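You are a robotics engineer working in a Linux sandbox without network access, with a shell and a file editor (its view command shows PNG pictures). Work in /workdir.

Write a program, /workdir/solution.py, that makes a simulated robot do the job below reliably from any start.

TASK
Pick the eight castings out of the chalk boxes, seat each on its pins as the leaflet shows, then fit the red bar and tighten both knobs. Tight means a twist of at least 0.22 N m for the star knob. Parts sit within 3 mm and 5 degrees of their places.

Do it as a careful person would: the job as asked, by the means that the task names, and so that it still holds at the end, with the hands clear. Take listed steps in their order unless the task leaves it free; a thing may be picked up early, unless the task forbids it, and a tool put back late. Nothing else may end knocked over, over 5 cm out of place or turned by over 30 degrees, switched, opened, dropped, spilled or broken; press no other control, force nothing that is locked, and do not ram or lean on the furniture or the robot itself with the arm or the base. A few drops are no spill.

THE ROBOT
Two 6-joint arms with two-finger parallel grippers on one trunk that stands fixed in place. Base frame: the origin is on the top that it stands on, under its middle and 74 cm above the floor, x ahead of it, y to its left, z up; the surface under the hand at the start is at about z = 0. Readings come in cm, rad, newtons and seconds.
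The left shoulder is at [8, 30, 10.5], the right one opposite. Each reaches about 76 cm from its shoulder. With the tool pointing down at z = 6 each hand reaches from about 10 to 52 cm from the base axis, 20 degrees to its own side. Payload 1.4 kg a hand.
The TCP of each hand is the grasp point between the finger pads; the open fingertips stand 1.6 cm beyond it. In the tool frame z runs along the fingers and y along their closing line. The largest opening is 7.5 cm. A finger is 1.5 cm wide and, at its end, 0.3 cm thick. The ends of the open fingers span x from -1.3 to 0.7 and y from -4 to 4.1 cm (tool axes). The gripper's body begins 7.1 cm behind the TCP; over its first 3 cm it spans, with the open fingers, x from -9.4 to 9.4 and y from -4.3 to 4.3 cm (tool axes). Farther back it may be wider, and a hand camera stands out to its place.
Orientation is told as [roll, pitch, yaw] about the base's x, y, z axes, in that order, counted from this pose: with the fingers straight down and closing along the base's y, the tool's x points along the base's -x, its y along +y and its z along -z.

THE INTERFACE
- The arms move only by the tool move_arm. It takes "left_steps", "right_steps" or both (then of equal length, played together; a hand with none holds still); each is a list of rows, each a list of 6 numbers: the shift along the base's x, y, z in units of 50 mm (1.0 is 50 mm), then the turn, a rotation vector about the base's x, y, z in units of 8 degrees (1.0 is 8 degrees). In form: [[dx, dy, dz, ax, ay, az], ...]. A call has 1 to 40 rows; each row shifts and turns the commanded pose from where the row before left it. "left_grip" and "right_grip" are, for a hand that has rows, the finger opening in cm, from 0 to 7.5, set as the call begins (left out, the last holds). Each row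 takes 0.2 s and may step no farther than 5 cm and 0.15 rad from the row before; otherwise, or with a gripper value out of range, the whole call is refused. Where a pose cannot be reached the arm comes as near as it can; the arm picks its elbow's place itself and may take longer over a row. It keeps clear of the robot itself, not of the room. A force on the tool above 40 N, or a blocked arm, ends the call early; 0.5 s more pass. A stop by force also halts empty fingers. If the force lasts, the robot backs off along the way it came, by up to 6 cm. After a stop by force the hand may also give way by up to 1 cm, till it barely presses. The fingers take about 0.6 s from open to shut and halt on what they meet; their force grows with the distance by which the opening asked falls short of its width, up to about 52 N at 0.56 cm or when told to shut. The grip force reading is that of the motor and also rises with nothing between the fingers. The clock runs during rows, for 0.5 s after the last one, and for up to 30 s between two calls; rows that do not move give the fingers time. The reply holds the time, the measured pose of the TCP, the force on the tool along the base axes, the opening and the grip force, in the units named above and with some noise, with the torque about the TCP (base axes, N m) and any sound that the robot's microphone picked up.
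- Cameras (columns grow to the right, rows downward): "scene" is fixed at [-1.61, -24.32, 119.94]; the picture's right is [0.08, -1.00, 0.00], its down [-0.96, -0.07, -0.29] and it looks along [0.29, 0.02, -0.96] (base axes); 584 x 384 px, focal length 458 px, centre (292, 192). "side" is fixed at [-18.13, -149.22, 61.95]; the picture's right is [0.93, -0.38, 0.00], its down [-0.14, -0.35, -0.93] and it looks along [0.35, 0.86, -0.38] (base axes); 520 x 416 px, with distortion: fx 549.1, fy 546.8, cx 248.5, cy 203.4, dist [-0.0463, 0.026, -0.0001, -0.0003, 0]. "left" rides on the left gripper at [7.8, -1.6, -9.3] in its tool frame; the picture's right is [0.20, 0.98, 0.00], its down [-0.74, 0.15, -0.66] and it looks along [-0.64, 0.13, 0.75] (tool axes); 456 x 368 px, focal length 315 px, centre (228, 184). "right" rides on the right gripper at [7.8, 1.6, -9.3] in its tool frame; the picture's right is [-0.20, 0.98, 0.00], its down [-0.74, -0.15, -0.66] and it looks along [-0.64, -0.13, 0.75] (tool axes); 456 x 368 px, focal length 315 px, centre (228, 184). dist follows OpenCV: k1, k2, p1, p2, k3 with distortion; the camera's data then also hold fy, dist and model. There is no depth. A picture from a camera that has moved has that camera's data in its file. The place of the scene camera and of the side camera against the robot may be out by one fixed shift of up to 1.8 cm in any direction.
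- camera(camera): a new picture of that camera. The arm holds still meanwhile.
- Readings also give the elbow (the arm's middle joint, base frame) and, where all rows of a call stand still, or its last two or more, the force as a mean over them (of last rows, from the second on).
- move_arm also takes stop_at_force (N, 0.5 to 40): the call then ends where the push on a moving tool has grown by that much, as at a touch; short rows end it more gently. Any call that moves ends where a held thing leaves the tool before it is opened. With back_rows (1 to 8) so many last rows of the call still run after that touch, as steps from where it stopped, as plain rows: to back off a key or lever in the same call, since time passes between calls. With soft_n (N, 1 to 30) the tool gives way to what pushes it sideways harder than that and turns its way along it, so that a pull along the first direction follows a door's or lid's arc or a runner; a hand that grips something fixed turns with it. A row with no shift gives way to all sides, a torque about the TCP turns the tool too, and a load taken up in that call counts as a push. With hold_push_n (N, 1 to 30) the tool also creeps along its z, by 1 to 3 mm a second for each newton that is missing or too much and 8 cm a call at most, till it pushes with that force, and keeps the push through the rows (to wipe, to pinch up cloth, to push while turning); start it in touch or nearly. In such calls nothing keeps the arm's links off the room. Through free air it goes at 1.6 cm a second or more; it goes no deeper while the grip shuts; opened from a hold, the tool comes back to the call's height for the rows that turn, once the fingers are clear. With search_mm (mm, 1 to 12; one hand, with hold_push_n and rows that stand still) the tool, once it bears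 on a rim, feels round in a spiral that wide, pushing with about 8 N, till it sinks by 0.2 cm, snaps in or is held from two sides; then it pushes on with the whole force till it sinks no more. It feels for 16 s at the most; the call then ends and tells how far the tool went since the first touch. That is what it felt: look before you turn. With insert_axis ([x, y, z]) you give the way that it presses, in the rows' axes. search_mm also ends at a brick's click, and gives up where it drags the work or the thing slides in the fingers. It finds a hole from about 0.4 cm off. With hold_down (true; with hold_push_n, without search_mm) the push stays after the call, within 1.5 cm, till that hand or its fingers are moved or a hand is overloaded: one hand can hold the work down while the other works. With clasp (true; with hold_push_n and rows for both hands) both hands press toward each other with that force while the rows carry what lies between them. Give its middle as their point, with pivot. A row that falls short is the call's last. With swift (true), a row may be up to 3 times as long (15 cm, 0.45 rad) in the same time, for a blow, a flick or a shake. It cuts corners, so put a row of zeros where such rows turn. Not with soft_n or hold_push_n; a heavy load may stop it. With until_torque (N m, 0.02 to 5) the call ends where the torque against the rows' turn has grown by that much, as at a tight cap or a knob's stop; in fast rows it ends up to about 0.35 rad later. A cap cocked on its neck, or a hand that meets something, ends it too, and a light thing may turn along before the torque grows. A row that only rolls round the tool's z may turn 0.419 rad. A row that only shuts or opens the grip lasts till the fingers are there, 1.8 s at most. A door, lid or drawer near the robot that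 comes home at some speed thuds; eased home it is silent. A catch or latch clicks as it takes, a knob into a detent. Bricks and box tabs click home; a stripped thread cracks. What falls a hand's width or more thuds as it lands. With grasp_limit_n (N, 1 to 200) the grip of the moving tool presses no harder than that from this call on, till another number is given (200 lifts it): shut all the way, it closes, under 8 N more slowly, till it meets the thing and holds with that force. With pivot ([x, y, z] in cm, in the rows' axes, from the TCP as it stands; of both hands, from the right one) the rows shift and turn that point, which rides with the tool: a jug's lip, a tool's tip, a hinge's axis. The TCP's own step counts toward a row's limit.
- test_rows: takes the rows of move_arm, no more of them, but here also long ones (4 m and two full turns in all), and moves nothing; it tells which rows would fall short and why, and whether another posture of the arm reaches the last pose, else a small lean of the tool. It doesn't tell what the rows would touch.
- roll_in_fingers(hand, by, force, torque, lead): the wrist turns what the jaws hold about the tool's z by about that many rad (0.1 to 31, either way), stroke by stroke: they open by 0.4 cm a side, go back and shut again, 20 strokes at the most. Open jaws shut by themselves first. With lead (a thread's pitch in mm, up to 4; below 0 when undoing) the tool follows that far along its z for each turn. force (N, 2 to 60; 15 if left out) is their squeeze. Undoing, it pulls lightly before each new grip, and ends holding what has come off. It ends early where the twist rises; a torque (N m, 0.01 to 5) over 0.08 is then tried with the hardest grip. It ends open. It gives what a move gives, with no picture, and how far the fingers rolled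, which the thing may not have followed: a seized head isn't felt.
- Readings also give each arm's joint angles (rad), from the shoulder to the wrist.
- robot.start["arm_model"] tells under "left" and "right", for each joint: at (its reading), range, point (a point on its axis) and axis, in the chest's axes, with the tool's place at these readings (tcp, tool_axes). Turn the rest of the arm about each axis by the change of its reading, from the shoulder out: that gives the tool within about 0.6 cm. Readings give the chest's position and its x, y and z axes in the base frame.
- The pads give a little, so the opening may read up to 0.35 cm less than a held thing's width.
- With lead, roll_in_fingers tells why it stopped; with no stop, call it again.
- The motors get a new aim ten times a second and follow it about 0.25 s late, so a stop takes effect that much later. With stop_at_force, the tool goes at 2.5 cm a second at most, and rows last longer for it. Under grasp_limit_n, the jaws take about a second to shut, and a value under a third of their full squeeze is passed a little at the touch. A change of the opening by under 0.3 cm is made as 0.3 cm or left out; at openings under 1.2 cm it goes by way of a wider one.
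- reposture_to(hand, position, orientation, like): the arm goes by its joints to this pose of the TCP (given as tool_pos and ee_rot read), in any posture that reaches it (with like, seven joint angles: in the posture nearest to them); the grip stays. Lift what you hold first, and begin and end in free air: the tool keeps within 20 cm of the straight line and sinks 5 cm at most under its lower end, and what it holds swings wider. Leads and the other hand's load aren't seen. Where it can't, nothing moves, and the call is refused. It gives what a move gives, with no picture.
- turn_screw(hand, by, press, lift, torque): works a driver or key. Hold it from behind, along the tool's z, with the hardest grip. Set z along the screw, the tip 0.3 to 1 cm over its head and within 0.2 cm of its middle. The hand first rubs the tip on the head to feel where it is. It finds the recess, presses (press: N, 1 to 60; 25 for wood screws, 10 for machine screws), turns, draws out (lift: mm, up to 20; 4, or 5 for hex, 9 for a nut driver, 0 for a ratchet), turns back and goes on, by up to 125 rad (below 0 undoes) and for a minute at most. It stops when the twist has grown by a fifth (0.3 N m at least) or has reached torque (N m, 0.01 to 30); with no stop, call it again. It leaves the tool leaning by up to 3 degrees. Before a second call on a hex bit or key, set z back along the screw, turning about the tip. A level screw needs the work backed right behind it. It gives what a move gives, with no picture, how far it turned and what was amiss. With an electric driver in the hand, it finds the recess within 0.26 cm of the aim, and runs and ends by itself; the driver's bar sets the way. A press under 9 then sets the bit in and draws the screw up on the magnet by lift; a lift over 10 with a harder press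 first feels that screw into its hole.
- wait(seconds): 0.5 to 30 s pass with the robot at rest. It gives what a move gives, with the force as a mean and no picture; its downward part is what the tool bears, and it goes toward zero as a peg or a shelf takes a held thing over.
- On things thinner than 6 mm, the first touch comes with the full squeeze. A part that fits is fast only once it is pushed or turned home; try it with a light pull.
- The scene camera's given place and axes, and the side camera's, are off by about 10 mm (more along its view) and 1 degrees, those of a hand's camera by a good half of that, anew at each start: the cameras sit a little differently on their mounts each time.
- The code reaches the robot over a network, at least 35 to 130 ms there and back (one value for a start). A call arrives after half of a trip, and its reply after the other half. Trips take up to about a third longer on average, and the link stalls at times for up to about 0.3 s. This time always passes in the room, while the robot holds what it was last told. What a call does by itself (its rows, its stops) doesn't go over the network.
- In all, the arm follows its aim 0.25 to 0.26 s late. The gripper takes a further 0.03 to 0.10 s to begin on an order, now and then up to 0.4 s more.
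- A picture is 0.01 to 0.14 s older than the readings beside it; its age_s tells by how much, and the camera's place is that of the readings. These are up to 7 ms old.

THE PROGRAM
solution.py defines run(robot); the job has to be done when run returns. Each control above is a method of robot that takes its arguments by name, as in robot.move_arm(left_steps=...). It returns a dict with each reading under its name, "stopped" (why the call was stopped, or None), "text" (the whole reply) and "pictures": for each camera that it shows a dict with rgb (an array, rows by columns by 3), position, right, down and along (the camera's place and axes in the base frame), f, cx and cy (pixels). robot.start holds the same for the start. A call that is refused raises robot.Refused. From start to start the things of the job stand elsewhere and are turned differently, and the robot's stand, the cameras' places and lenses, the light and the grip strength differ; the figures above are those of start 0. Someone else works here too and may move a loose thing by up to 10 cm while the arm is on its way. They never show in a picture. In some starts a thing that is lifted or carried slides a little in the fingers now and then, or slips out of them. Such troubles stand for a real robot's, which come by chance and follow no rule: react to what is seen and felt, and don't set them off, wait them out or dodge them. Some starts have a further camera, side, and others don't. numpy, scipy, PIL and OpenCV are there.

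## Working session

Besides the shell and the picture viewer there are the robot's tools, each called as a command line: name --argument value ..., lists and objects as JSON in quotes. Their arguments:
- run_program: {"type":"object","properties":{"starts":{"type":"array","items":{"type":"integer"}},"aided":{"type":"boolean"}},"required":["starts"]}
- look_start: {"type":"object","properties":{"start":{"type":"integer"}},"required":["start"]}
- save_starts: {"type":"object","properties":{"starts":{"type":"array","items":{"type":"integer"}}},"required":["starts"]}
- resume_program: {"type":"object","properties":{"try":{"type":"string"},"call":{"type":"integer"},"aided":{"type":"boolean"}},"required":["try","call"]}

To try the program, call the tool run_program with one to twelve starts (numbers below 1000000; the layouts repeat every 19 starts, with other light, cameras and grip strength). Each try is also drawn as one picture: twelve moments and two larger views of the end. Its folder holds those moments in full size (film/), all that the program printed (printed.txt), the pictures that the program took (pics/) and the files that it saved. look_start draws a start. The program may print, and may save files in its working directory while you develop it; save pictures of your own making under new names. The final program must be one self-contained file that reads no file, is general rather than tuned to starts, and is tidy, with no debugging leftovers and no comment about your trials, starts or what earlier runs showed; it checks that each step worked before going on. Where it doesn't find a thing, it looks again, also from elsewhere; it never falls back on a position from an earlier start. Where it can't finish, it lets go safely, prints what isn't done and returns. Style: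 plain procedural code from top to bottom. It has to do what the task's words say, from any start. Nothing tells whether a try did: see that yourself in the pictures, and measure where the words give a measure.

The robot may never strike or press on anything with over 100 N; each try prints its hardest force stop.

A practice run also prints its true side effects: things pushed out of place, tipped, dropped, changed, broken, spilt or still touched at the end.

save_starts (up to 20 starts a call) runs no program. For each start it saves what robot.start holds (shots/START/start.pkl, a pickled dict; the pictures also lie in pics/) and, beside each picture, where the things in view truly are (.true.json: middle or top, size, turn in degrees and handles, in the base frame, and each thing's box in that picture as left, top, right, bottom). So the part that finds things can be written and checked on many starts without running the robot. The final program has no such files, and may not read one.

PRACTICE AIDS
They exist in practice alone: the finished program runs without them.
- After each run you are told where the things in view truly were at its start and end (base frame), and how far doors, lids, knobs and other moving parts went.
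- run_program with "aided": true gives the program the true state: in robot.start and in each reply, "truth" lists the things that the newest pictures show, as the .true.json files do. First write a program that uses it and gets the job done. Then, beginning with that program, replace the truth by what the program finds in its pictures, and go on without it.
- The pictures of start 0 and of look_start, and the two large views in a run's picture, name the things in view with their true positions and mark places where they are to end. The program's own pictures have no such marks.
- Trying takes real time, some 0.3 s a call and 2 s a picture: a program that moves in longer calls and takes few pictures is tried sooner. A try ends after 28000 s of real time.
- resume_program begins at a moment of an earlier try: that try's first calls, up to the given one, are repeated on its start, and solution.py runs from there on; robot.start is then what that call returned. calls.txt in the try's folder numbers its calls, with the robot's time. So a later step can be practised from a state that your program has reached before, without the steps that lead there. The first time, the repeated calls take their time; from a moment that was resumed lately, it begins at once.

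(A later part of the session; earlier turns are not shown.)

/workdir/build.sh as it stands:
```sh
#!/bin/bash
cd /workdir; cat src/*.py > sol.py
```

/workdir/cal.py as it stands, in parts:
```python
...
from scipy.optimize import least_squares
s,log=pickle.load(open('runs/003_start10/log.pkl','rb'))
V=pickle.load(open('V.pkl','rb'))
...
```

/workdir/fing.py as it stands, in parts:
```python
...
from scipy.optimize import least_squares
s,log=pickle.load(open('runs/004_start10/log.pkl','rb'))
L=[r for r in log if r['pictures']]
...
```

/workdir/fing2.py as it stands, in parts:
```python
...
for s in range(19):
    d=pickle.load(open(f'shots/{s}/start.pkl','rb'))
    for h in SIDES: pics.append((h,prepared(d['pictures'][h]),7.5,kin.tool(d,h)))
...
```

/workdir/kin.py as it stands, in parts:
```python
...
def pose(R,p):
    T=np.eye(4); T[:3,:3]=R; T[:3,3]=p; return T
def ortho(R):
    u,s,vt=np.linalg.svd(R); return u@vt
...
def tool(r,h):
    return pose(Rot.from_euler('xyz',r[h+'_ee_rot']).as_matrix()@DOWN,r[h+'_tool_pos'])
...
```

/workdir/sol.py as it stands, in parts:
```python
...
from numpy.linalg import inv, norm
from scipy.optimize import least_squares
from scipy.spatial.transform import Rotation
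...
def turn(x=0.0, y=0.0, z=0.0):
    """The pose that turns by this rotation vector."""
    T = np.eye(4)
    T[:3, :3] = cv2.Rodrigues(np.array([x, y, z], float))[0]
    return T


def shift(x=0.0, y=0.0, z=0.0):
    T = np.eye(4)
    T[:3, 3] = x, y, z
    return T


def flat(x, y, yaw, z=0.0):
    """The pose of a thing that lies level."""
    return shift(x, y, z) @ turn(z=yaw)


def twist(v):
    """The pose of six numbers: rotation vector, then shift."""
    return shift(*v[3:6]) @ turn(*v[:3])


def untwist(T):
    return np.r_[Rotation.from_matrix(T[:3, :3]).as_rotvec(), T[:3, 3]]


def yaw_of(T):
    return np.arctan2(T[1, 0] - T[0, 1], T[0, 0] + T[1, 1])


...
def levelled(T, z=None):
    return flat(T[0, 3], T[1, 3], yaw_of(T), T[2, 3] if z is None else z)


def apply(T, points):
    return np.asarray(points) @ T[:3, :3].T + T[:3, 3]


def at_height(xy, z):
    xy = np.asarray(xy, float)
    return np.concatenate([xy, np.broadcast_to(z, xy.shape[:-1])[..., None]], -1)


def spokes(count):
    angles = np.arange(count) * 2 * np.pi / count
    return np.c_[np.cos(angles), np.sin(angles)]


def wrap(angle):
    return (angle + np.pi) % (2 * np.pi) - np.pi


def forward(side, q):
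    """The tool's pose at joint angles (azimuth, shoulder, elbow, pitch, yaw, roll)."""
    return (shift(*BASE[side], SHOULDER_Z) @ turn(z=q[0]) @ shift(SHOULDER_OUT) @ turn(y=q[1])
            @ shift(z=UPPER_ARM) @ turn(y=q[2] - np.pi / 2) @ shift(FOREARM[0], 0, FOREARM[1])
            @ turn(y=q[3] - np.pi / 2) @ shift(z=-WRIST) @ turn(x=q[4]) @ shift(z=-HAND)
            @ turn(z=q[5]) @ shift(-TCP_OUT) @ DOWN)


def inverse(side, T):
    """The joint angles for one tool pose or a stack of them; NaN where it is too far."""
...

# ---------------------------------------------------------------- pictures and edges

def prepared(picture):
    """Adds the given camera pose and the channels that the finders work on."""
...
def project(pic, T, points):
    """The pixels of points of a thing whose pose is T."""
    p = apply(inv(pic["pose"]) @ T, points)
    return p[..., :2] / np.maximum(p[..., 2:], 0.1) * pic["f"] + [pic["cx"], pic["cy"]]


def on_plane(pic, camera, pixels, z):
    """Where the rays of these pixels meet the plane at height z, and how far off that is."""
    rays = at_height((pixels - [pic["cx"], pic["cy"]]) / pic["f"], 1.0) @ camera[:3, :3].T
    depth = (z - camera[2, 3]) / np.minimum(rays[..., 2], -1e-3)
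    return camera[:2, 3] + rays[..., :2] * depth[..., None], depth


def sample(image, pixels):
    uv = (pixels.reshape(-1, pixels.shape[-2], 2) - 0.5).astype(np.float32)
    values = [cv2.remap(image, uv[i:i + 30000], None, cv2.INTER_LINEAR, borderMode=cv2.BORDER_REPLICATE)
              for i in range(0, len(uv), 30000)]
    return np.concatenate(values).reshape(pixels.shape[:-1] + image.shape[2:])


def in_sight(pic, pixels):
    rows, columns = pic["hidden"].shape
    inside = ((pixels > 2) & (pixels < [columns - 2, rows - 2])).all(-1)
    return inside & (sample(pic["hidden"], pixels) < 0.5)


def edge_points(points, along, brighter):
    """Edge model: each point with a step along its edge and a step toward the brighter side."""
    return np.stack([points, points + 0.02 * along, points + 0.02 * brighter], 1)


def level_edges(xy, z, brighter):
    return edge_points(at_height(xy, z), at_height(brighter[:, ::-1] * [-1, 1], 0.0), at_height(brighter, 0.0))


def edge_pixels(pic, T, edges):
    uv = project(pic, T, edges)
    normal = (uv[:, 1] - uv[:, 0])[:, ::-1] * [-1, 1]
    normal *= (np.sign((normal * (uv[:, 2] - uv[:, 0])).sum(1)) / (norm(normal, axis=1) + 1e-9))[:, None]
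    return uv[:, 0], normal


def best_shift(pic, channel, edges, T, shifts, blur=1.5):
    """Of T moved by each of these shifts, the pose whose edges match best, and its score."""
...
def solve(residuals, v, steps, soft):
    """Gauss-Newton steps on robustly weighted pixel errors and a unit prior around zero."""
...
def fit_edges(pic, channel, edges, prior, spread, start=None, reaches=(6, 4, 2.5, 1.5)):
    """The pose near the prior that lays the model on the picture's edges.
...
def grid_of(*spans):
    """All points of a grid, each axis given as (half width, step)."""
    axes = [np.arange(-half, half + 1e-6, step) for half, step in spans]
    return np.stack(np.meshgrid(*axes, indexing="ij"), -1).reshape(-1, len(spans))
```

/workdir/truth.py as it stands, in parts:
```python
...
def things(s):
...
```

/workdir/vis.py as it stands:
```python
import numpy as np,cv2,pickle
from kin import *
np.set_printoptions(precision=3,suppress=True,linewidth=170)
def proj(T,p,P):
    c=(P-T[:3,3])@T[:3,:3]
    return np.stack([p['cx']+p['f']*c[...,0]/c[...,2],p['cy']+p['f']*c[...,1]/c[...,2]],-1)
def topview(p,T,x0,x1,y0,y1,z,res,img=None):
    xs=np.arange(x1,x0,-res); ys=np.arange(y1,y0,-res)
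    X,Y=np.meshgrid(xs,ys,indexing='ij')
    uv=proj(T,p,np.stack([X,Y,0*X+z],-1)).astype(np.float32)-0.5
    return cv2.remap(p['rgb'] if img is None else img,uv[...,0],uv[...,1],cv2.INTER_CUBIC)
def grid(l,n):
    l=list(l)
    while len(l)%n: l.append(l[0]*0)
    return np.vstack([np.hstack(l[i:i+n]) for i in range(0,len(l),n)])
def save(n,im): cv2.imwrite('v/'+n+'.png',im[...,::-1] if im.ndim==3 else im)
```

View /workdir/v/a.png

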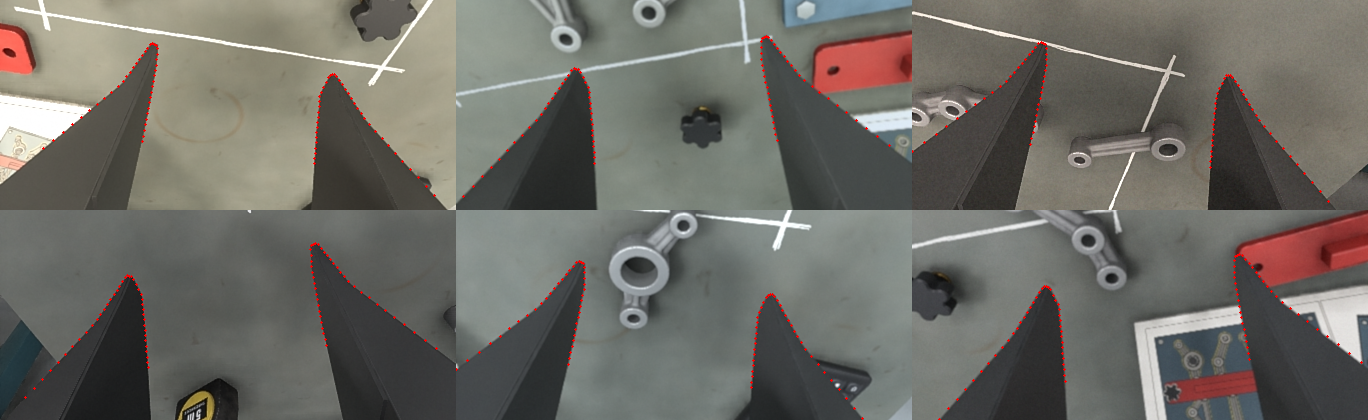

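```bash
cd /workdir
cat > src/00_head.py <<'E'
"""Load the pin jig: seat eight castings, fit the red keeper bar, tighten both star knobs.

Lengths are in cm and angles in rad. A pose is a 4 x 4 matrix. The scene camera gives the rough
places. The hand cameras give the exact ones: they see the fingers, the thing between them and
the yellow outlines on the jig in one picture, so the arms' own errors drop out.
"""
import cv2
import numpy as np
from numpy.linalg import inv, norm
from scipy.optimize import least_squares
from scipy.spatial.transform import Rotation

DEG = np.pi / 180
PIXEL_WEIGHT = 0.5

# ---------------------------------------------------------------- the robot

SIDES = ("left", "right")
BASE = {"left": (6.0, 30.0), "right": (6.0, -30.0)}
SHOULDER_Z, SHOULDER_OUT, UPPER_ARM, FOREARM = 10.5, 2.0, 26.4, (24.5, 6.0)
WRIST, HAND, TCP_OUT = 7.39, 16.64, 4.4
DOWN = np.diag([-1.0, 1.0, -1.0, 1.0])
OPEN, TIP = 7.5, 1.6
# A finger's outline as its camera sees it, in tool axes, y counted from the gripping face.
FINGER_OUTLINE = np.array([[0.52, 2.23, -4.33], [0.57, 0.85, -1.17], [0.62, 0.31, 1.56],
                           [0.56, 0.05, 1.5], [-0.55, 0.04, 1.46], [-2.81, 0.12, -0.99]])
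# Its cross sections: z, least x, greatest x, inner y, outer y.
FINGER_SECTIONS = [(1.55, -0.55, 0.62, 0.0, 0.3), (-1.15, -2.9, 0.6, 0.05, 0.85),
                   (-4.3, -5.8, 0.7, 0.15, 2.3), (-7.0, -7.5, 0.9, 0.3, 3.6)]

# ---------------------------------------------------------------- the work

# A casting is a set of bosses (x, y, radius, bore radius) joined by webs (boss, boss, half
# width at each end). Boss 0 lies under the bar; x points from there to the edge of the jig.
CASTING_HEIGHT, WEB_HEIGHT = 2.0, 1.4
SHAPES = {
    "steering arm": dict(bosses=[(0, 0, 1.1, 0.5), (3.4, 0, 1.1, 0.5), (8.2, 2.6, 1.2, 0.6)],
                         webs=[(0, 1, 0.92, 0.92), (1, 2, 0.92, 0.72)]),
    "hub carrier": dict(bosses=[(0, 0, 1.1, 0.5), (4.4, 0, 2.1, 1.3), (8.4, 2.4, 0.9, 0.4)],
                        webs=[(0, 1, 0.82, 1.3), (1, 2, 1.1, 0.61)]),
    "drop link": dict(bosses=[(0, 0, 1.1, 0.5), (8.0, 0, 1.5, 0.8)], webs=[(0, 1, 0.71, 0.9)]),
    "caliper bracket": dict(bosses=[(0, 0, 1.1, 0.5), (8.4, 0, 1.1, 0.5), (3.0, 2.9, 1.0, 0.4)],
                            webs=[(0, 1, 0.61, 0.61), (1, 2, 0.61, 0.61), (0, 2, 0.61, 0.61)]),
    "wishbone": dict(bosses=[(0, 0, 1.1, 0.5), (7.8, 1.8, 1.0, 0.5), (7.8, -1.8, 1.0, 0.5)],
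                     webs=[(0, 1, 0.62, 0.62), (0, 2, 0.62, 0.62)]),
}
# The nests in the leaflet's order: shape, hand (-1 is its mirror image), row, y on the jig.
NESTS = {
    "far steering arm": ("steering arm", 1, 1, 9.48), "far hub carrier": ("hub carrier", -1, 1, 4.21),
    "drop link": ("drop link", 1, 1, -3.61), "far caliper bracket": ("caliper bracket", -1, 1, -9.43),
    "near caliper bracket": ("caliper bracket", 1, -1, 12.23), "wishbone": ("wishbone", 1, -1, 3.61),
    "near steering arm": ("steering arm", -1, -1, -4.97), "near hub carrier": ("hub carrier", 1, -1, -10.23),
}
ROW_X, OUTLINE_GAP = 1.52, 0.1
# The jig's origin is the middle of its plate's top.
PLATE_HALF, PLATE_TOP = (12.5, 17.8), 1.2
PAD_TOP, PIN_TOP, POST_TOP, STUD_TOP, STUD_Y = 0.5, 3.6, 2.5, 4.4, 15.8
E
cat > src/30_models.py <<'E'

# ---------------------------------------------------------------- models of the things

def casting_model(name):
    """Bosses, webs, edges and nest of a casting, about the middle of its underside."""
    shape, hand, row, y = NESTS[name]
    bosses = np.array(SHAPES[shape]["bosses"], float) * [1, hand, 1, 1]
    middle = bosses[:, :2].mean(0)
    bosses[:, :2] -= middle
    ring = spokes(28)
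    edges = [level_edges(np.r_[b[:2] + ring * (b[3] + RIM_IN), b[:2] + ring * (b[2] - RIM_OUT)],
                         CASTING_HEIGHT - RIM_Z, np.r_[ring, -ring]) for b in bosses]
    return dict(name=name, shape=shape, hand=hand, middle=middle, bosses=bosses, webs=SHAPES[shape]["webs"],
                edges=np.concatenate(edges), height=CASTING_HEIGHT,
                nest=flat(row * ROW_X, y, np.pi * (row < 0), PAD_TOP) @ shift(*middle))


def outline_distance(model, xy):
    """How far points lie outside a casting's outline, seen from above."""
    bosses = model["bosses"]
    distance = (norm(xy[:, None] - bosses[:, :2], axis=2) - bosses[:, 2]).min(1)
    for i, j, half_i, half_j in model["webs"]:
        start, span = bosses[i, :2], bosses[j, :2] - bosses[i, :2]
        t = np.clip((xy - start) @ span / (span @ span), 0, 1)
        distance = np.minimum(distance, norm(xy - start - t[:, None] * span, axis=1) - half_i - t * (half_j - half_i))
    return distance


def jig_map():
    """The distance to the nearest yellow outline, on a grid of JIG_CELL over the plate."""
    xy = grid_of((PLATE_HALF[0] + 2, JIG_CELL), (PLATE_HALF[1] + 2, JIG_CELL))
    distance = np.min([outline_distance(model, apply(inv(model["nest"]), at_height(xy, 0.0))[:, :2])
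                       for model in map(casting_model, NESTS)], 0) - OUTLINE_GAP
    return distance.reshape(len(np.unique(xy[:, 0])), -1)


def finger_edges(gap):
    edges = []
    for way in (-1, 1):
        corners = (FINGER_OUTLINE + [0, gap / 2, 0]) * [1, way, 1]
        outward = [(0, way, 0), (0, way, 0), (0, 0, 1), (-0.5, -way, 0.5), (-1, -way, 0)]
        for start, end, out, count in zip(corners, corners[1:], outward, (10, 10, 3, 4, 14)):
            points = start + (np.arange(count)[:, None] + 0.5) / count * (end - start)
            edges.append(edge_points(points, (end - start) / norm(end - start), np.array(out, float)))
    return np.concatenate(edges)


def finger_mask(pic, tool, gap):
    """1 where the hand hides the view of its own camera."""
    mask = np.zeros(pic["shade"].shape, np.uint8)
    for way in (-1, 1):
        corners = [project(pic, tool, [(x, way * (gap / 2 + y), z) for x, y in
                                       ((back, inner), (front, inner), (front, outer))])
                   for z, back, front, inner, outer in FINGER_SECTIONS]
        for pair in zip(corners, corners[1:]):
            cv2.fillConvexPoly(mask, cv2.convexHull(np.concatenate(pair).astype(np.int32)), 1)
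    mask[-45:] = 1
    return cv2.dilate(mask, np.ones((7, 7), np.uint8)).astype(np.float32)
E
cat >> src/00_head.py <<'E'
JIG_CELL = 0.05
RIM_IN, RIM_OUT, RIM_Z = 0.02, 0.05, 0.03
E
cat > src/40_find.py <<'E'

# ---------------------------------------------------------------- finding things in a picture

def yellow_lines(pic):
    """The pixels along the middle of thin yellow lines."""
    rgb = np.log(pic["colour"] + 30)
    yellow = cv2.GaussianBlur((rgb[..., 0] + rgb[..., 1]) / 2 - rgb[..., 2], (0, 0), 1.3)
    gy, gx = np.gradient(yellow)
    gxy, gxx = np.gradient(gx)
    gyy = np.gradient(gy, axis=0)
    curve = (gxx + gyy) / 2 - np.hypot((gxx - gyy) / 2, gxy)
    angle = 0.5 * np.arctan2(2 * gxy, gxx - gyy) + np.pi / 2
    nx, ny = np.cos(angle), np.sin(angle)
    step = -(gx * nx + gy * ny) / np.minimum(curve, -1e-6)
    around = cv2.blur(pic["shade"], (9, 9))
    line = (curve < -0.014) & (abs(step) < 0.6) & (pic["shade"] > around) & (pic["red"] < 0.25) & (pic["hidden"] == 0)
    rows, columns = np.nonzero(line)
    return np.c_[columns + 0.5 + (step * nx)[line], rows + 0.5 + (step * ny)[line]]


def off_outline(outlines, xy):
    cells = (xy + np.add(PLATE_HALF, 2)) / JIG_CELL
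    return map_coordinates(outlines, np.moveaxis(cells, -1, 0), order=1, mode="nearest")


def fit_jig(pic, outlines, prior, spread, search):
    """The jig's pose that lays its outlines on the picture's yellow lines, and how many points agree."""
    pixels = yellow_lines(pic)
    xy, depth = on_plane(pic, inv(prior) @ pic["pose"], pixels, 0.0)
    near = (abs(xy) < np.add(PLATE_HALF, search)).all(1)
    pixels, xy, scale = pixels[near], xy[near], pic["f"] / depth[near]
    if len(pixels) < 60:
        return prior, 0
    shifts = grid_of((search, 0.2), (search, 0.2))
    score = np.exp(-(off_outline(outlines, xy[::3] - shifts[:, None]) / 0.25) ** 2).mean(1)

    def errors(v):
        camera = inv(prior @ twist(v * spread)) @ pic["pose"]
        return off_outline(outlines, on_plane(pic, camera, pixels, 0.0)[0]) * scale

    v = np.r_[0, 0, 0, shifts[score.argmax()], 0] / spread
    for soft in (6, 3, 1.5, 0.7):
        v = solve(errors, v, 3, soft)
    return prior @ twist(v * spread), int((abs(errors(v)) < 0.8).sum())


def top_view(pic, channel, corner, size, cell, z):
    """A channel resampled on the plane at height z, rows along x and columns along y."""
    x, y = (corner[i] + cell * np.arange(int(size[i] / cell)) for i in (0, 1))
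    points = at_height(np.stack(np.meshgrid(x, y, indexing="ij"), -1), z)
    pixels = project(pic, np.eye(4), points)
    return sample(pic[channel], pixels), in_sight(pic, pixels)


def peaks(image, floor, apart, most):
    """The highest local maxima, as (row, column)."""
    top = (image >= cv2.dilate(image, np.ones((apart, apart), np.uint8))) & (image > floor)
    return np.argwhere(top)[np.argsort(-image[top])[:most]]


def ring_response(view, visible, radius, bore, cell):
    """How much each place of a top view looks like a bright boss with a dark bore."""
    reach = int((radius + 0.45) / cell)
    r = np.hypot(*np.mgrid[-reach:reach + 1, -reach:reach + 1]) * cell
    zones = [r < bore, (r > bore + 0.08) & (r < radius - 0.05), (r > radius + 0.08) & (r < radius + 0.45)]
    hole, face, rim = (cv2.filter2D(view, -1, (zone / zone.sum()).astype(np.float32)) for zone in zones)
    quarters = []
    for way in spokes(4):
        zone = zones[1] & (np.tensordot(way, np.mgrid[-reach:reach + 1, -reach:reach + 1], 1) * cell > 0.6 * r)
        quarters.append(cv2.filter2D(view, -1, (zone / zone.sum()).astype(np.float32)))
    return np.where(visible, np.minimum(np.min(quarters, 0) - hole, 2 * (face - rim) + 0.1), 0).astype(np.float32)


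def casting_template(model):
    """Points on and around a casting with the brightness expected there, and their weights."""
    xy = grid_of((7.0, 0.2), (5.0, 0.2))
    outside = outline_distance(model, xy)
    xy, outside = xy[outside < 0.7], outside[outside < 0.7]
    r = norm(xy[:, None] - model["bosses"][:, :2], axis=2)
    on_boss, in_bore = (r < model["bosses"][:, 2]).any(1), (r < model["bosses"][:, 3]).any(1)
    near_boss = (r < model["bosses"][:, 2] + 0.3).any(1)
    value = np.select([in_bore, on_boss, outside < -0.25], [-0.6, 1.0, 0.45], 0.0)
    z = np.select([near_boss, outside < 0], [CASTING_HEIGHT, WEB_HEIGHT], 0.7)
    return at_height(xy, z), value


def likeness(pic, template, poses):
    """The correlation of the picture with a template at each pose, less for what is out of sight."""
    points, value = template
    world = np.einsum("kij,nj->kni", poses[:, :3, :3], points) + poses[:, None, :3, 3]
    pixels = project(pic, np.eye(4), world)
    weight = in_sight(pic, pixels).astype(np.float32)
    count = weight.sum(1, keepdims=True) + 1e-6
    seen = sample(pic["shade"], pixels)
    seen = (seen - (seen * weight).sum(1, keepdims=True) / count) * weight
    value = (value - (value * weight).sum(1, keepdims=True) / count) * weight
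    spread = ((seen ** 2).sum(1) + 0.05 ** 2 * count[:, 0]) * ((value ** 2).sum(1) + 1e-6)
    return (seen * value).sum(1) / np.sqrt(spread) * np.sqrt(weight.mean(1))


def spot_castings(pic, models, corner, size, cell):
    """Likely places of these castings on the table within an area: (likeness, name, pose), best first."""
    view, visible = top_view(pic, "shade", corner, size, cell, CASTING_HEIGHT)
    rings = {(r, bore): ring_response(view, visible, r, bore, cell)
             for r, bore in {tuple(b[2:]) for model in models for b in model["bosses"]}}
    loose = {key: cv2.dilate(image, np.ones((3, 3), np.uint8)) for key, image in rings.items()}
    angles = np.arange(180) * 2 * DEG
    turns = np.array([turn(z=angle)[:2, :2] for angle in angles])
    nudges = np.array([flat(*v) for v in grid_of((1, 1), (1, 1), (1, 1)) * [1, 1, 0.25]])
    found = []
    for model in models:
        bosses, template, tried = model["bosses"], casting_template(model), []
        for anchor in bosses[:2]:
            spots = corner + cell * peaks(rings[tuple(anchor[2:])], 0.03, int(1.2 / cell) | 1, 60)
            places = spots[:, None, None] + np.einsum("aij,bj->abi", turns, bosses[:, :2] - anchor[:2])
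            for spot, place in zip(spots, places):
                cells = (place - corner)[..., ::-1] / cell + 0.5
                fit = np.mean([np.tanh(sample(loose[tuple(b[2:])], cells[None, :, i])[0] / 0.2)
                               for i, b in enumerate(bosses)], 0)
                tried += [(fit[a], flat(*spot, angles[a]) @ shift(*-anchor[:2]))
                          for a, _ in peaks(fit[:, None], 0.1, 9, 3)]
        poses = np.array([T for _, T in sorted(tried, key=lambda entry: -entry[0])[:60]]).reshape(-1, 4, 4)
        if not len(poses):
            continue
        for T in poses[np.argsort(-likeness(pic, template, poses))[:6]]:
            for step in (0.2, 0.1, 0.1):
                options = T @ np.array([flat(x * step, y * step, a * step / 4) for x, y, a in grid_of(*[(1, 1)] * 3)])
                scores = likeness(pic, template, options)
                T = options[scores.argmax()]
            found.append((scores.max(), model["name"], T))
    return sorted(found, key=lambda entry: -entry[0])
E
sed -i 's/^from scipy.optimize/from scipy.ndimage import map_coordinates\nfrom scipy.optimize/' src/00_head.py; sed -i '/nudges = /d' src/40_find.py
./build.sh; cat > t_scene.py <<'E'
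from sol import *
import pickle,time,truth
from vis import save,grid
np.set_printoptions(precision=2,suppress=True,linewidth=170)
models=[casting_model(n) for n in NESTS]
for s in range(19):
    d=pickle.load(open(f'shots/{s}/start.pkl','rb')); p=prepared(d['pictures']['scene']); t=time.time()
    F=spot_castings(p,models,np.array([-10.,-95]),(85,190),.2)
    TT=[x for x in truth.things(s) if abs(x['size'][2]-2)<.1 and 'calc' not in x['name']]
    got=[];out=[]
    for sc,n,T in F:
        if any(norm(T[:2,3]-g[:2,3])<4 for g in got): continue
        got.append(T); x=min(TT,key=lambda x:norm(T[:2,3]-x['centre'][:2])); dd=norm(T[:2,3]-x['centre'][:2])
        ab=lambda n:''.join(w[0] for w in n.replace('-hand','').split())
        out.append(f"{ab(n)}={ab(x['name']) if dd<6 else '??'}:{sc:.2f}")
    print(s,round(time.time()-t,1),' '.join(out[:11]))
E
python3 t_scene.py
```

```text
0 2.3 fhc=rhc:0.87 nsa=rsa:0.81 nhc=lhc:0.75 dl=dl:0.72 ncb=lcb:0.65 fcb=rcb:0.61 w=w:0.60 nsa=rsa:0.58 nsa=rsa:0.56 dl=??:0.47 nsa=??:0.43
1 2.2 fhc=rhc:0.85 nhc=lhc:0.83 fsa=lsa:0.76 nsa=rsa:0.75 fcb=rcb:0.72 dl=dl:0.67 w=w:0.63 ncb=lcb:0.56 dl=??:0.45 dl=??:0.44
2 2.1 fhc=rhc:0.88 nhc=lhc:0.80 nsa=rsa:0.79 dl=dl:0.72 ncb=lcb:0.71 fsa=lsa:0.66 nsa=??:0.61 fsa=rsa:0.60 w=w:0.52 dl=??:0.50 ncb=??:0.48
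3 2.1 dl=dl:0.80 nhc=lhc:0.80 ncb=lcb:0.79 fhc=rhc:0.77 nsa=rsa:0.76 fsa=lsa:0.71 fcb=rcb:0.64 nsa=??:0.58 w=??:0.52 w=??:0.51 dl=??:0.46
4 2.1 fhc=rhc:0.87 dl=dl:0.77 nsa=rsa:0.76 ncb=lcb:0.66 fcb=rcb:0.58 dl=??:0.56 fsa=rsa:0.56 nsa=rsa:0.53 dl=??:0.49 fhc=??:0.48 nsa=lsa:0.48
5 2.1 fhc=rhc:0.72 fhc=lhc:0.71 fsa=lsa:0.64 nsa=rsa:0.60 dl=dl:0.60 fcb=rcb:0.59 w=w:0.52 ncb=lcb:0.51 dl=??:0.49 fsa=??:0.45 dl=??:0.42
6 2.1 nhc=lhc:0.87 dl=dl:0.77 fcb=rcb:0.70 fhc=rhc:0.66 nsa=rsa:0.60 ncb=lcb:0.56 dl=dl:0.52 dl=??:0.47 fsa=??:0.46 dl=??:0.45 fsa=??:0.43
7 2.2 fhc=rhc:0.85 nhc=lhc:0.69 fcb=rcb:0.67 nsa=??:0.58 fsa=rsa:0.49 dl=rhc:0.47 dl=??:0.44 dl=dl:0.44 fcb=rcb:0.44 w=w:0.43 nsa=??:0.43
8 2.1 fcb=rcb:0.74 fhc=??:0.74 ncb=lcb:0.68 w=w:0.63 nsa=??:0.61 dl=??:0.53 fsa=??:0.50 dl=??:0.46 fsa=??:0.46 dl=??:0.43
9 2.1 nhc=lhc:0.83 nhc=rhc:0.79 fsa=lsa:0.73 dl=dl:0.71 fcb=rcb:0.70 ncb=lcb:0.66 w=w:0.60 nsa=lsa:0.54 fsa=rsa:0.52 fsa=lsa:0.52 nsa=??:0.49
10 2.1 fhc=rhc:0.85 dl=dl:0.83 ncb=lcb:0.72 nsa=rsa:0.69 fsa=lsa:0.68 w=w:0.64 dl=??:0.57 dl=??:0.48
11 2.0 fhc=rhc:0.84 nsa=rsa:0.79 dl=dl:0.76 fcb=rcb:0.74 fhc=lhc:0.69 w=w:0.63 fsa=lsa:0.61 fsa=rsa:0.61 ncb=lcb:0.59 nsa=rsa:0.57 dl=??:0.45
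12 2.0 nhc=lhc:0.82 fcb=rcb:0.70 fsa=lsa:0.68 nsa=rsa:0.61 fhc=rhc:0.57 fsa=??:0.54 w=w:0.54 dl=??:0.52 ncb=lcb:0.51 dl=??:0.46 nsa=??:0.45
13 2.1 nsa=rsa:0.79 nhc=lhc:0.77 dl=dl:0.72 fhc=rhc:0.71 fsa=lsa:0.66 w=w:0.64 fcb=rcb:0.63 fsa=rsa:0.62 dl=??:0.57 ncb=lcb:0.56 dl=??:0.48
14 2.2 fhc=rhc:0.72 dl=dl:0.71 nsa=rsa:0.71 ncb=lcb:0.65 fcb=rcb:0.60 dl=??:0.54 dl=??:0.54 fsa=lsa:0.50 nsa=rsa:0.49 nhc=lhc:0.45 nhc=??:0.41
15 2.1 fhc=rhc:0.85 nsa=rsa:0.78 nhc=lhc:0.76 fsa=lsa:0.75 fcb=rcb:0.74 dl=dl:0.67 ncb=lcb:0.60 nsa=rsa:0.59 w=w:0.52 dl=??:0.51 fcb=rcb:0.48
16 2.2 fhc=rhc:0.80 dl=dl:0.80 nhc=lhc:0.73 nsa=rsa:0.71 fcb=rcb:0.62 fsa=lsa:0.60 dl=??:0.60 ncb=lcb:0.55 fsa=??:0.54 w=??:0.50 ncb=??:0.43
17 2.2 nhc=lhc:0.85 dl=dl:0.79 fhc=rhc:0.78 fcb=rcb:0.75 fsa=lsa:0.74 w=w:0.67 nsa=rsa:0.63 ncb=lcb:0.61 nsa=??:0.52 fsa=lsa:0.49 dl=??:0.46
18 2.2 nhc=lhc:0.82 fhc=rhc:0.78 fsa=lsa:0.78 fcb=rcb:0.64 dl=dl:0.61 nsa=lsa:0.58 ncb=lcb:0.56 w=w:0.56 nsa=rsa:0.51 dl=??:0.45 dl=??:0.43
```

```bash
cd /workdir; cat > t_app.py <<'E'
from sol import *
import pickle,time,truth
from vis import save,grid
models=[casting_model(n) for n in NESTS]
TN={'far steering arm':'left-hand steering arm','far hub carrier':'right-hand hub carrier','drop link':'drop link','far caliper bracket':'right-hand caliper bracket','near caliper bracket':'left-hand caliper bracket','wishbone':'wishbone','near steering arm':'right-hand steering arm','near hub carrier':'left-hand hub carrier'}
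if __name__=='__main__':
  acc={n:[] for n in NESTS}; ex=[]
  for s in range(19):
    d=pickle.load(open(f'shots/{s}/start.pkl','rb')); p=prepared(d['pictures']['scene'])
    F=spot_castings(p,models,np.array([-10.,-95]),(85,190),.2)
    for x in truth.things(s):
        for sc,n,T in F:
            if TN[n]==x['name'] and norm(T[:2,3]-x['centre'][:2])<5 and sc>.5:
                xy=grid_of((7,.1),(5,.1)).reshape(141,101,2); im=sample(p['colour'],project(p,T,at_height(xy,1.8)))
                im=im/np.median(im.reshape(-1,3),0)*100
                acc[n].append(im); print(n,round((np.degrees(yaw_of(T))-x['yaw'])%360),end='; ') if s<2 else 0
                if s in(5,9): ex.append(im)
                break
  l=[np.median(acc[n],0) for n in NESTS]+ex[:16]
  save('a',cv2.resize(grid([np.clip(a,0,255).astype(np.uint8) for a in l],8),None,fx=2,fy=2,interpolation=cv2.INTER_CUBIC))
  print(np.log((l[2].mean(2)+30)/130)[[30,70,110],20:81:2].round(2)); print(np.log(l[2][...,2]/l[2][...,1])[[30,70,110],20:81:2].round(2))
E
python3 t_app.py
```

```text
far hub carrier 89; drop link 89; far caliper bracket 89; near caliper bracket 89; wishbone 89; near steering arm 89; near hub carrier 90; far steering arm 91; far hub carrier 90; drop link 91; far caliper bracket 90; near caliper bracket 90; wishbone 90; near steering arm 89; near hub carrier 89; [[ 0.01  0.   -0.01 -0.02 -0.02 -0.03 -0.03 -0.05 -0.09 -0.08  0.28  0.48  0.39  0.04 -0.44 -0.72 -0.7  -0.18  0.34  0.47  0.33  0.05 -0.09 -0.1  -0.06 -0.09 -0.07
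  -0.05 -0.04 -0.04 -0.03]
 [-0.02 -0.02 -0.03 -0.03 -0.06 -0.07 -0.09 -0.11 -0.09 -0.09 -0.06  0.07  0.19  0.16  0.16  0.22  0.13  0.11  0.11 -0.05 -0.09 -0.12 -0.11 -0.11 -0.08 -0.04 -0.02
  -0.02 -0.02 -0.02 -0.01]
 [-0.02 -0.03 -0.03 -0.03 -0.05 -0.07 -0.08  0.    0.3   0.46  0.43  0.12 -0.32 -0.57 -0.53 -0.48 -0.5  -0.55 -0.36  0.1   0.42  0.46  0.3   0.   -0.09 -0.07 -0.06
  -0.04 -0.03 -0.02 -0.01]]
[[-0.   -0.01 -0.   -0.   -0.   -0.01  0.    0.01  0.01  0.03  0.04  0.07  0.06  0.05  0.04 -0.05 -0.02  0.04  0.07  0.06  0.04  0.02  0.01  0.   -0.   -0.01 -0.01
  -0.01 -0.01 -0.    0.  ]
 [ 0.   -0.01 -0.01 -0.01  0.   -0.   -0.   -0.   -0.01  0.   -0.01  0.03  0.05  0.04  0.05  0.05  0.05  0.04  0.04  0.01  0.    0.02  0.01 -0.01 -0.01 -0.    0.
  -0.    0.    0.01  0.  ]
 [-0.   -0.   -0.   -0.    0.    0.   -0.    0.02  0.05  0.07  0.06  0.05  0.01  0.01  0.01  0.04  0.01 -0.03  0.06  0.06  0.06  0.06  0.05  0.02  0.   -0.   -0.
   0.    0.   -0.   -0.  ]]
```

View /workdir/v/a.png

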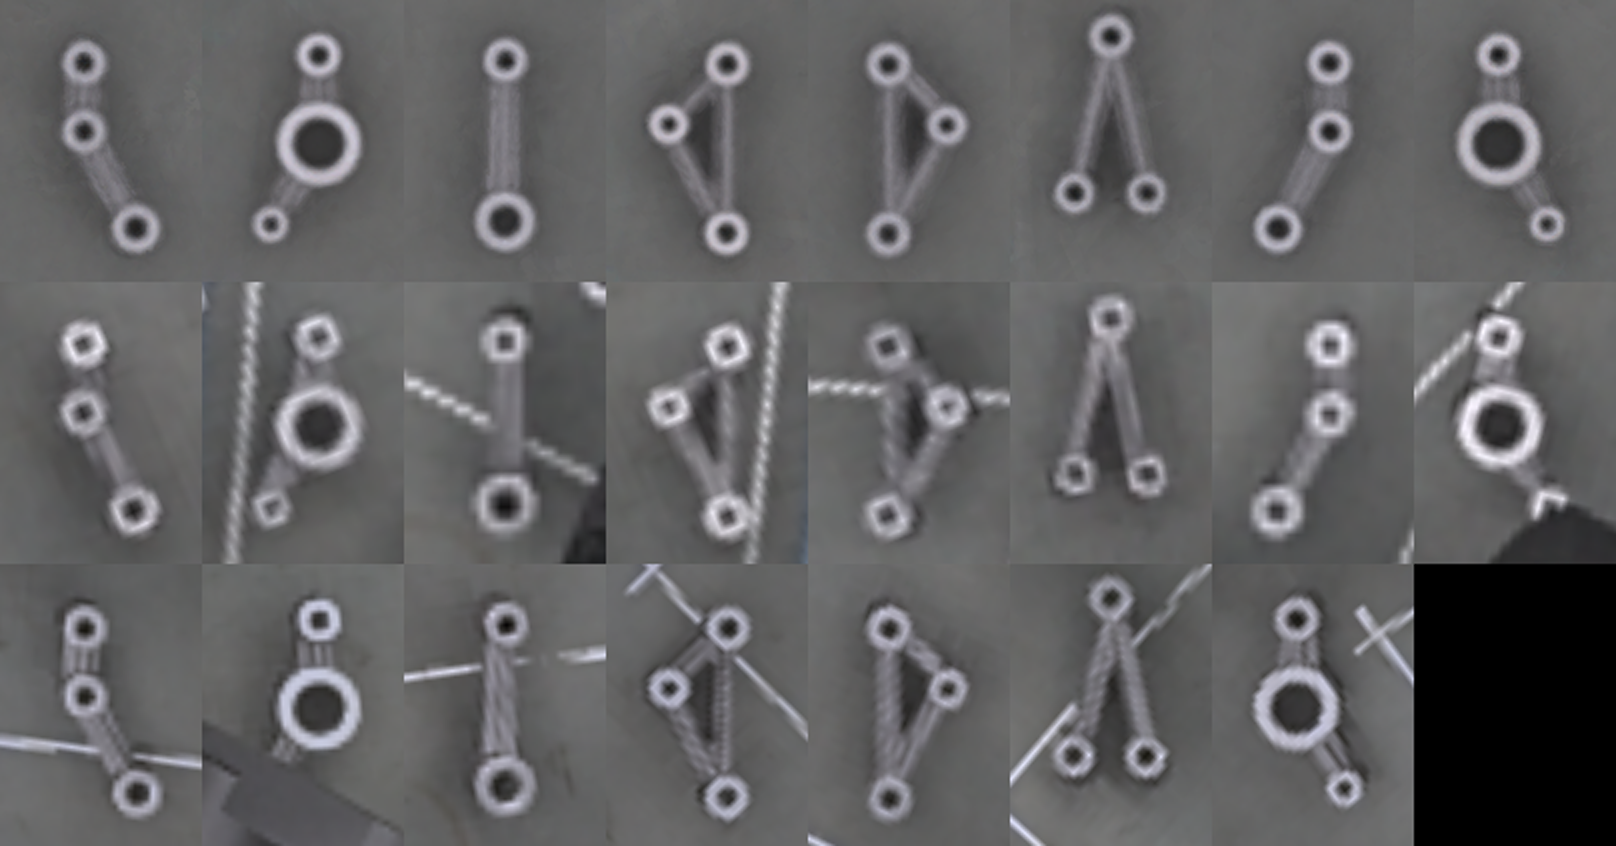

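```bash
cd /workdir
python3 - <<'E'
s=open('/workdir/src/40_find.py').read()
a=s.index('def casting_template'); b=s.index('def likeness')
s=s[:a]+'''def casting_template(model, blur):
    """Points on and around a casting, with the shade expected there."""
    xy = grid_of((7.0, 0.2), (5.0, 0.2))
    outside = outline_distance(model, xy)
    r = norm(xy[:, None] - model["bosses"][:, :2], axis=2)

    def smooth(values, width):
        return cv2.GaussianBlur(values.reshape(71, -1).astype(np.float32), (0, 0), width / 0.2).ravel()

    def within(radii):
        return np.clip((radii - r).max(1) / 0.2 + 0.5, 0, 1)

    value = np.where(outside < -0.1, 0.15, -0.6 * smooth(outside < 0, 0.8))
    value += within(model["bosses"][:, 2] - 0.05) * (0.5 - value)
    value += within(model["bosses"][:, 3]) * (-0.7 - value)
    z = np.select([within(model["bosses"][:, 2] + 0.3) > 0, outside < 0], [CASTING_HEIGHT, WEB_HEIGHT], 0.7)
    return at_height(xy, z)[outside < 0.6], smooth(value, blur)[outside < 0.6]


'''+s[b:]
s=s.replace("casting_template(model), []","casting_template(model, blur), []").replace("    found = []\n    for model in models:","    blur = max(0.08, 0.6 * pic[\"pose\"][2, 3] / pic[\"f\"])\n    found = []\n    for model in models:")
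open('/workdir/src/40_find.py','w').write(s)
E
./build.sh; python3 t_scene.py | head -8 &
cat > t_hand.py <<'E'
from sol import *
import pickle,time,truth,kin
from t_app import TN
from vis import save,grid
np.set_printoptions(precision=3,suppress=True,linewidth=170)
models={n:casting_model(n) for n in NESTS}; OUT=jig_map()
s,log=pickle.load(open('runs/003_start10/log.pkl','rb'))
s4,log4=pickle.load(open('runs/004_start10/log.pkl','rb')); L=[r for r in log4 if r['pictures']]
M=np.array([inv(kin.tool(r['before'],'right'))@prepared(r['pictures']['right'])['given'] for r in L]).mean(0); NOM=kin.pose(kin.ortho(M[:3,:3]),M[:3,3]); print(NOM)
p=prepared(s['pictures']['right']); p['pose']=NOM
T=best_shift(p,'shade',finger_edges(7.5),np.eye(4),grid_of(*[(1.6,.16)]*3),2.5)[0]
T,g,_=fit_edges(p,'shade',finger_edges(7.5),np.eye(4),np.array([.01,.01,.01,.6,.6,.6]),T); MOUNT=inv(T)@NOM; print(untwist(T),g.mean())
hid=finger_mask(dict(p,pose=MOUNT),np.eye(4),7.5)
obs=[];J0=flat(32.7,-25.1,0,1.2); t=time.time()
for r in log[1:33]:
    p=prepared(r['pictures']['right']); p['hidden']=hid; tool=p['given']@inv(NOM); p['pose']=tool@MOUNT
    J,n=fit_jig(p,OUT,J0,np.array([.05,.05,.05,1.5,1.5,1]),2.4)
    print(n,end=' ')
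    if n>200: obs.append((inverse('right',tool),inv(J)@p['pose']))
print(time.time()-t)
def res(x):
    return np.r_[np.ravel([untwist(inv(forward('right',q+x[4:10])@twist(np.r_[x[10:13],0,0,0])@MOUNT)@flat(*x[:4])@C)*[15,15,15,1,1,1] for q,C in obs])/.08,x[4:10]/.035,x[10:13]/.01]
o=least_squares(res,np.r_[32.7,-25,0,1.2,np.zeros(9)],loss='soft_l1'); x=o.x; print(x[:4],np.degrees(x[4:]),(o.fun[:-9].reshape(-1,6)*.08).std(0))
ims=[];D={}
for r in L[7:]:
    p=prepared(r['pictures']['right']); p['hidden']=hid; tool=forward('right',inverse('right',p['given']@inv(NOM))+x[4:10])@twist(np.r_[x[10:13],0,0,0]); p['pose']=tool@MOUNT
    if r['tag']=='knob': continue
    t=time.time(); F=spot_castings(p,list(models.values()),tool[:2,3]-12,(24,24),.1); t=time.time()-t
    if not F: print('none'); continue
    sc,n,T=F[0]; m=models[n]
    T2,g,seen=fit_edges(p,'shade',m['edges'],T,np.array([.015,.015,.05,.5,.5,.5]))
    b=m['bosses']; mid=((b[:,:2]+b[:,2:3]).max(0)+(b[:,:2]-b[:,2:3]).min(0))/2
    tr=[x_ for x_ in truth.things(10) if x_['name']==TN[n]][0]
    print(r['tag'],n,round(sc,2),[(f[1],round(f[0],2)) for f in F if f[1]!=n][:1],'good',g.sum(),seen.sum(),'err',apply(T2,[*mid,1])-tr['centre'],np.degrees([*untwist(inv(levelled(T2))@T2)[:2],wrap(yaw_of(T2)-(tr['yaw']+90)*DEG)]),round(t,1))
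    uv,nn=edge_pixels(p,T2,m['edges']); st=np.arange(-5,5.1,.25); pr=sample(p['shade'],uv[:,None]+st[:,None]*nn[:,None]); sl=pr[:,8:]-pr[:,:-8]
    xy=on_plane(p,inv(T2)@p['pose'],uv+st[4:-4][sl.argmax(1),None]*nn,1.97)[0].reshape(len(b),2,28,2); ok=(seen&(sl.max(1)>.08)).reshape(len(b),2,28)
    for i in range(len(b)):
        for k in (0,1): D.setdefault((m['shape'],i,k),[]).extend(norm(xy[i,k]-b[i,:2],axis=1)[ok[i,k]])
    im=cv2.resize(p['rgb'],None,fx=2,fy=2,interpolation=cv2.INTER_CUBIC); im[cv2.resize(hid,None,fx=2,fy=2)>.5,2]=160
    for u,gg in zip(project(p,T2,m['edges'][:,0]),g): cv2.circle(im,tuple(int(a*2) for a in u),1,(0,255,0) if gg else (255,0,0),-1)
    ims.append(im[:480,160:760])
print({k:round(float(np.median(v)),3) for k,v in D.items()})
save('a',grid(ims[::2][:6],3))
E
python3 t_hand.py; wait
```

```text
[[-0.204 -0.738 -0.644  7.774]
 [ 0.979 -0.153 -0.134  1.62 ]
 [ 0.    -0.657  0.754 -9.29 ]
 [ 0.     0.     0.     1.   ]]
[ 0.008  0.004 -0.006 -0.043  0.864  0.134] 0.9146341463414634
1560 1236 593 1259 1153 814 783 1922 1648 1014 773 1333 1871 1569 1192 776 944 1814 1545 1074 736 1104 166 560 874 1788 1929 1659 1185 1192 373 1590 1.2871689796447754
[ 32.607 -25.139   0.      0.942] [-0.     0.112  0.589 -2.375 -0.361  1.626 -0.167  0.044 -0.142] [0.067 0.042 0.052 0.063 0.056 0.051]
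Lc near caliper bracket 0.69 [('far caliper bracket', np.float32(0.51))] good 168 168 err [ 0.507  0.12  -0.093] [-0.515  0.219  0.638] 1.5
Lc near caliper bracket 0.69 [('far caliper bracket', np.float32(0.49))] good 160 160 err [ 0.592 -0.005 -0.088] [-0.452  0.227  0.01 ] 1.5
Lc near caliper bracket 0.59 [('drop link', np.float32(0.43))] good 127 128 err [ 0.588  0.153 -0.01 ] [-0.36   0.492  0.592] 1.7
Rh far hub carrier 0.67 [('near hub carrier', np.float32(0.65))] good 160 160 err [0.425 0.165 0.278] [ 0.688  0.045 -0.028] 1.6
Rh far hub carrier 0.64 [('near hub carrier', np.float32(0.64))] good 117 117 err [0.638 0.177 0.203] [ 0.689  0.232 -0.759] 1.7
Rh near hub carrier 0.71 [('far hub carrier', np.float32(0.7))] good 108 157 err [13.537 79.454  0.324] [-0.14   0.169 87.915] 1.9
dl drop link 0.75 [('far steering arm', np.float32(0.37))] good 110 110 err [0.223 0.207 0.199] [-0.196  0.271 -0.05 ] 1.6
dl drop link 0.65 [('near steering arm', np.float32(0.41))] good 109 112 err [0.309 0.185 0.17 ] [-0.117  0.302 -0.801] 1.5
dl drop link 0.71 [('far steering arm', np.float32(0.39))] good 112 112 err [0.337 0.296 0.181] [-0.069  0.328  0.242] 1.5
wb wishbone 0.64 [('near caliper bracket', np.float32(0.43))] good 163 163 err [ 0.483 -0.428 -0.073] [-0.588 -0.278  0.504] 1.4
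wb wishbone 0.73 [('near caliper bracket', np.float32(0.49))] good 158 158 err [ 0.564 -0.358 -0.059] [-0.689 -0.005  0.663] 1.5
wb wishbone 0.73 [('far caliper bracket', np.float32(0.52))] good 168 168 err [ 0.487 -0.37   0.019] [-0.53   0.095  0.826] 1.5
Rc far caliper bracket 0.73 [('near caliper bracket', np.float32(0.55))] good 168 168 err [ 0.328 -0.432  0.04 ] [ 0.066 -1.093  0.159] 1.5
Rc far caliper bracket 0.58 [('near caliper bracket', np.float32(0.45))] good 127 129 err [ 0.308 -0.41   0.05 ] [-0.07  -0.986  0.57 ] 1.5
Ls far steering arm 0.49 [('near steering arm', np.float32(0.43))] good 133 138 err [ 0.383 -0.291  0.19 ] [ 0.091  0.689 -0.027] 1.5
Ls near steering arm 0.41 [('far steering arm', np.float32(0.41))] good 110 114 err [ 10.743 -93.055   0.268] [  -0.279    0.981 -164.382] 1.4
{('caliper bracket', 0, 0): 0.509, ('caliper bracket', 0, 1): 1.067, ('caliper bracket', 1, 0): 0.52, ('caliper bracket', 1, 1): 1.05, ('caliper bracket', 2, 0): 0.407, ('caliper bracket', 2, 1): 0.965, ('hub carrier', 0, 0): 0.509, ('hub carrier', 0, 1): 1.069, ('hub carrier', 1, 0): 1.315, ('hub carrier', 1, 1): 2.073, ('hub carrier', 2, 0): 0.4, ('hub carrier', 2, 1): 0.865, ('drop link', 0, 0): 0.506, ('drop link', 0, 1): 1.066, ('drop link', 1, 0): 0.811, ('drop link', 1, 1): 1.45, ('wishbone', 0, 0): 0.51, ('wishbone', 0, 1): 1.06, ('wishbone', 1, 0): 0.505, ('wishbone', 1, 1): 0.972, ('wishbone', 2, 0): 0.505, ('wishbone', 2, 1): 0.965, ('steering arm', 0, 0): 0.469, ('steering arm', 0, 1): 1.083, ('steering arm', 1, 0): 0.489, ('steering arm', 1, 1): 1.086, ('steering arm', 2, 0): 0.599, ('steering arm', 2, 1): 1.183}
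0 2.6 fhc=rhc:0.93 nsa=rsa:0.89 nhc=lhc:0.87 dl=dl:0.85 ncb=lcb:0.82 fcb=rcb:0.76 w=w:0.76 nsa=rsa:0.63 dl=??:0.50 ncb=lcb:0.48 nsa=??:0.47
1 2.0 nhc=lhc:0.92 fhc=rhc:0.92 fsa=lsa:0.87 nsa=rsa:0.86 fcb=rcb:0.81 dl=dl:0.80 w=w:0.78 ncb=lcb:0.73 dl=??:0.42
2 2.0 fhc=rhc:0.94 nsa=rsa:0.88 nhc=lhc:0.88 ncb=lcb:0.87 dl=dl:0.86 fsa=lsa:0.77 nsa=??:0.68 fsa=rsa:0.63 w=w:0.58 dl=??:0.56 ncb=??:0.45
3 2.1 ncb=lcb:0.89 nhc=lhc:0.88 fhc=rhc:0.86 dl=dl:0.86 nsa=rsa:0.84 fsa=lsa:0.80 fcb=rcb:0.76 fsa=rsa:0.61 dl=??:0.55 w=??:0.54
4 2.2 fhc=rhc:0.95 dl=dl:0.89 nsa=rsa:0.86 ncb=lcb:0.82 fcb=rcb:0.74 fsa=rsa:0.62 fhc=??:0.60 nhc=??:0.54 dl=??:0.54 nsa=lsa:0.52 dl=??:0.51
5 2.1 fhc=rhc:0.86 fhc=lhc:0.84 fcb=rcb:0.75 dl=dl:0.73 w=w:0.71 ncb=lcb:0.70 fsa=lsa:0.70 nsa=rsa:0.69 dl=??:0.63 fsa=lsa:0.52 fsa=??:0.49
6 2.2 nhc=lhc:0.93 dl=dl:0.88 fcb=rcb:0.84 fhc=rhc:0.77 ncb=lcb:0.72 nsa=rsa:0.72 dl=dl:0.60 dl=??:0.51 fsa=??:0.50 dl=??:0.50 fsa=??:0.46
7 2.0 fhc=rhc:0.90 nhc=lhc:0.81 fcb=rcb:0.77 nsa=??:0.63 nsa=rsa:0.58 nhc=??:0.57 w=w:0.48 dl=??:0.48 dl=??:0.47 nsa=??:0.47 fcb=rcb:0.44
```

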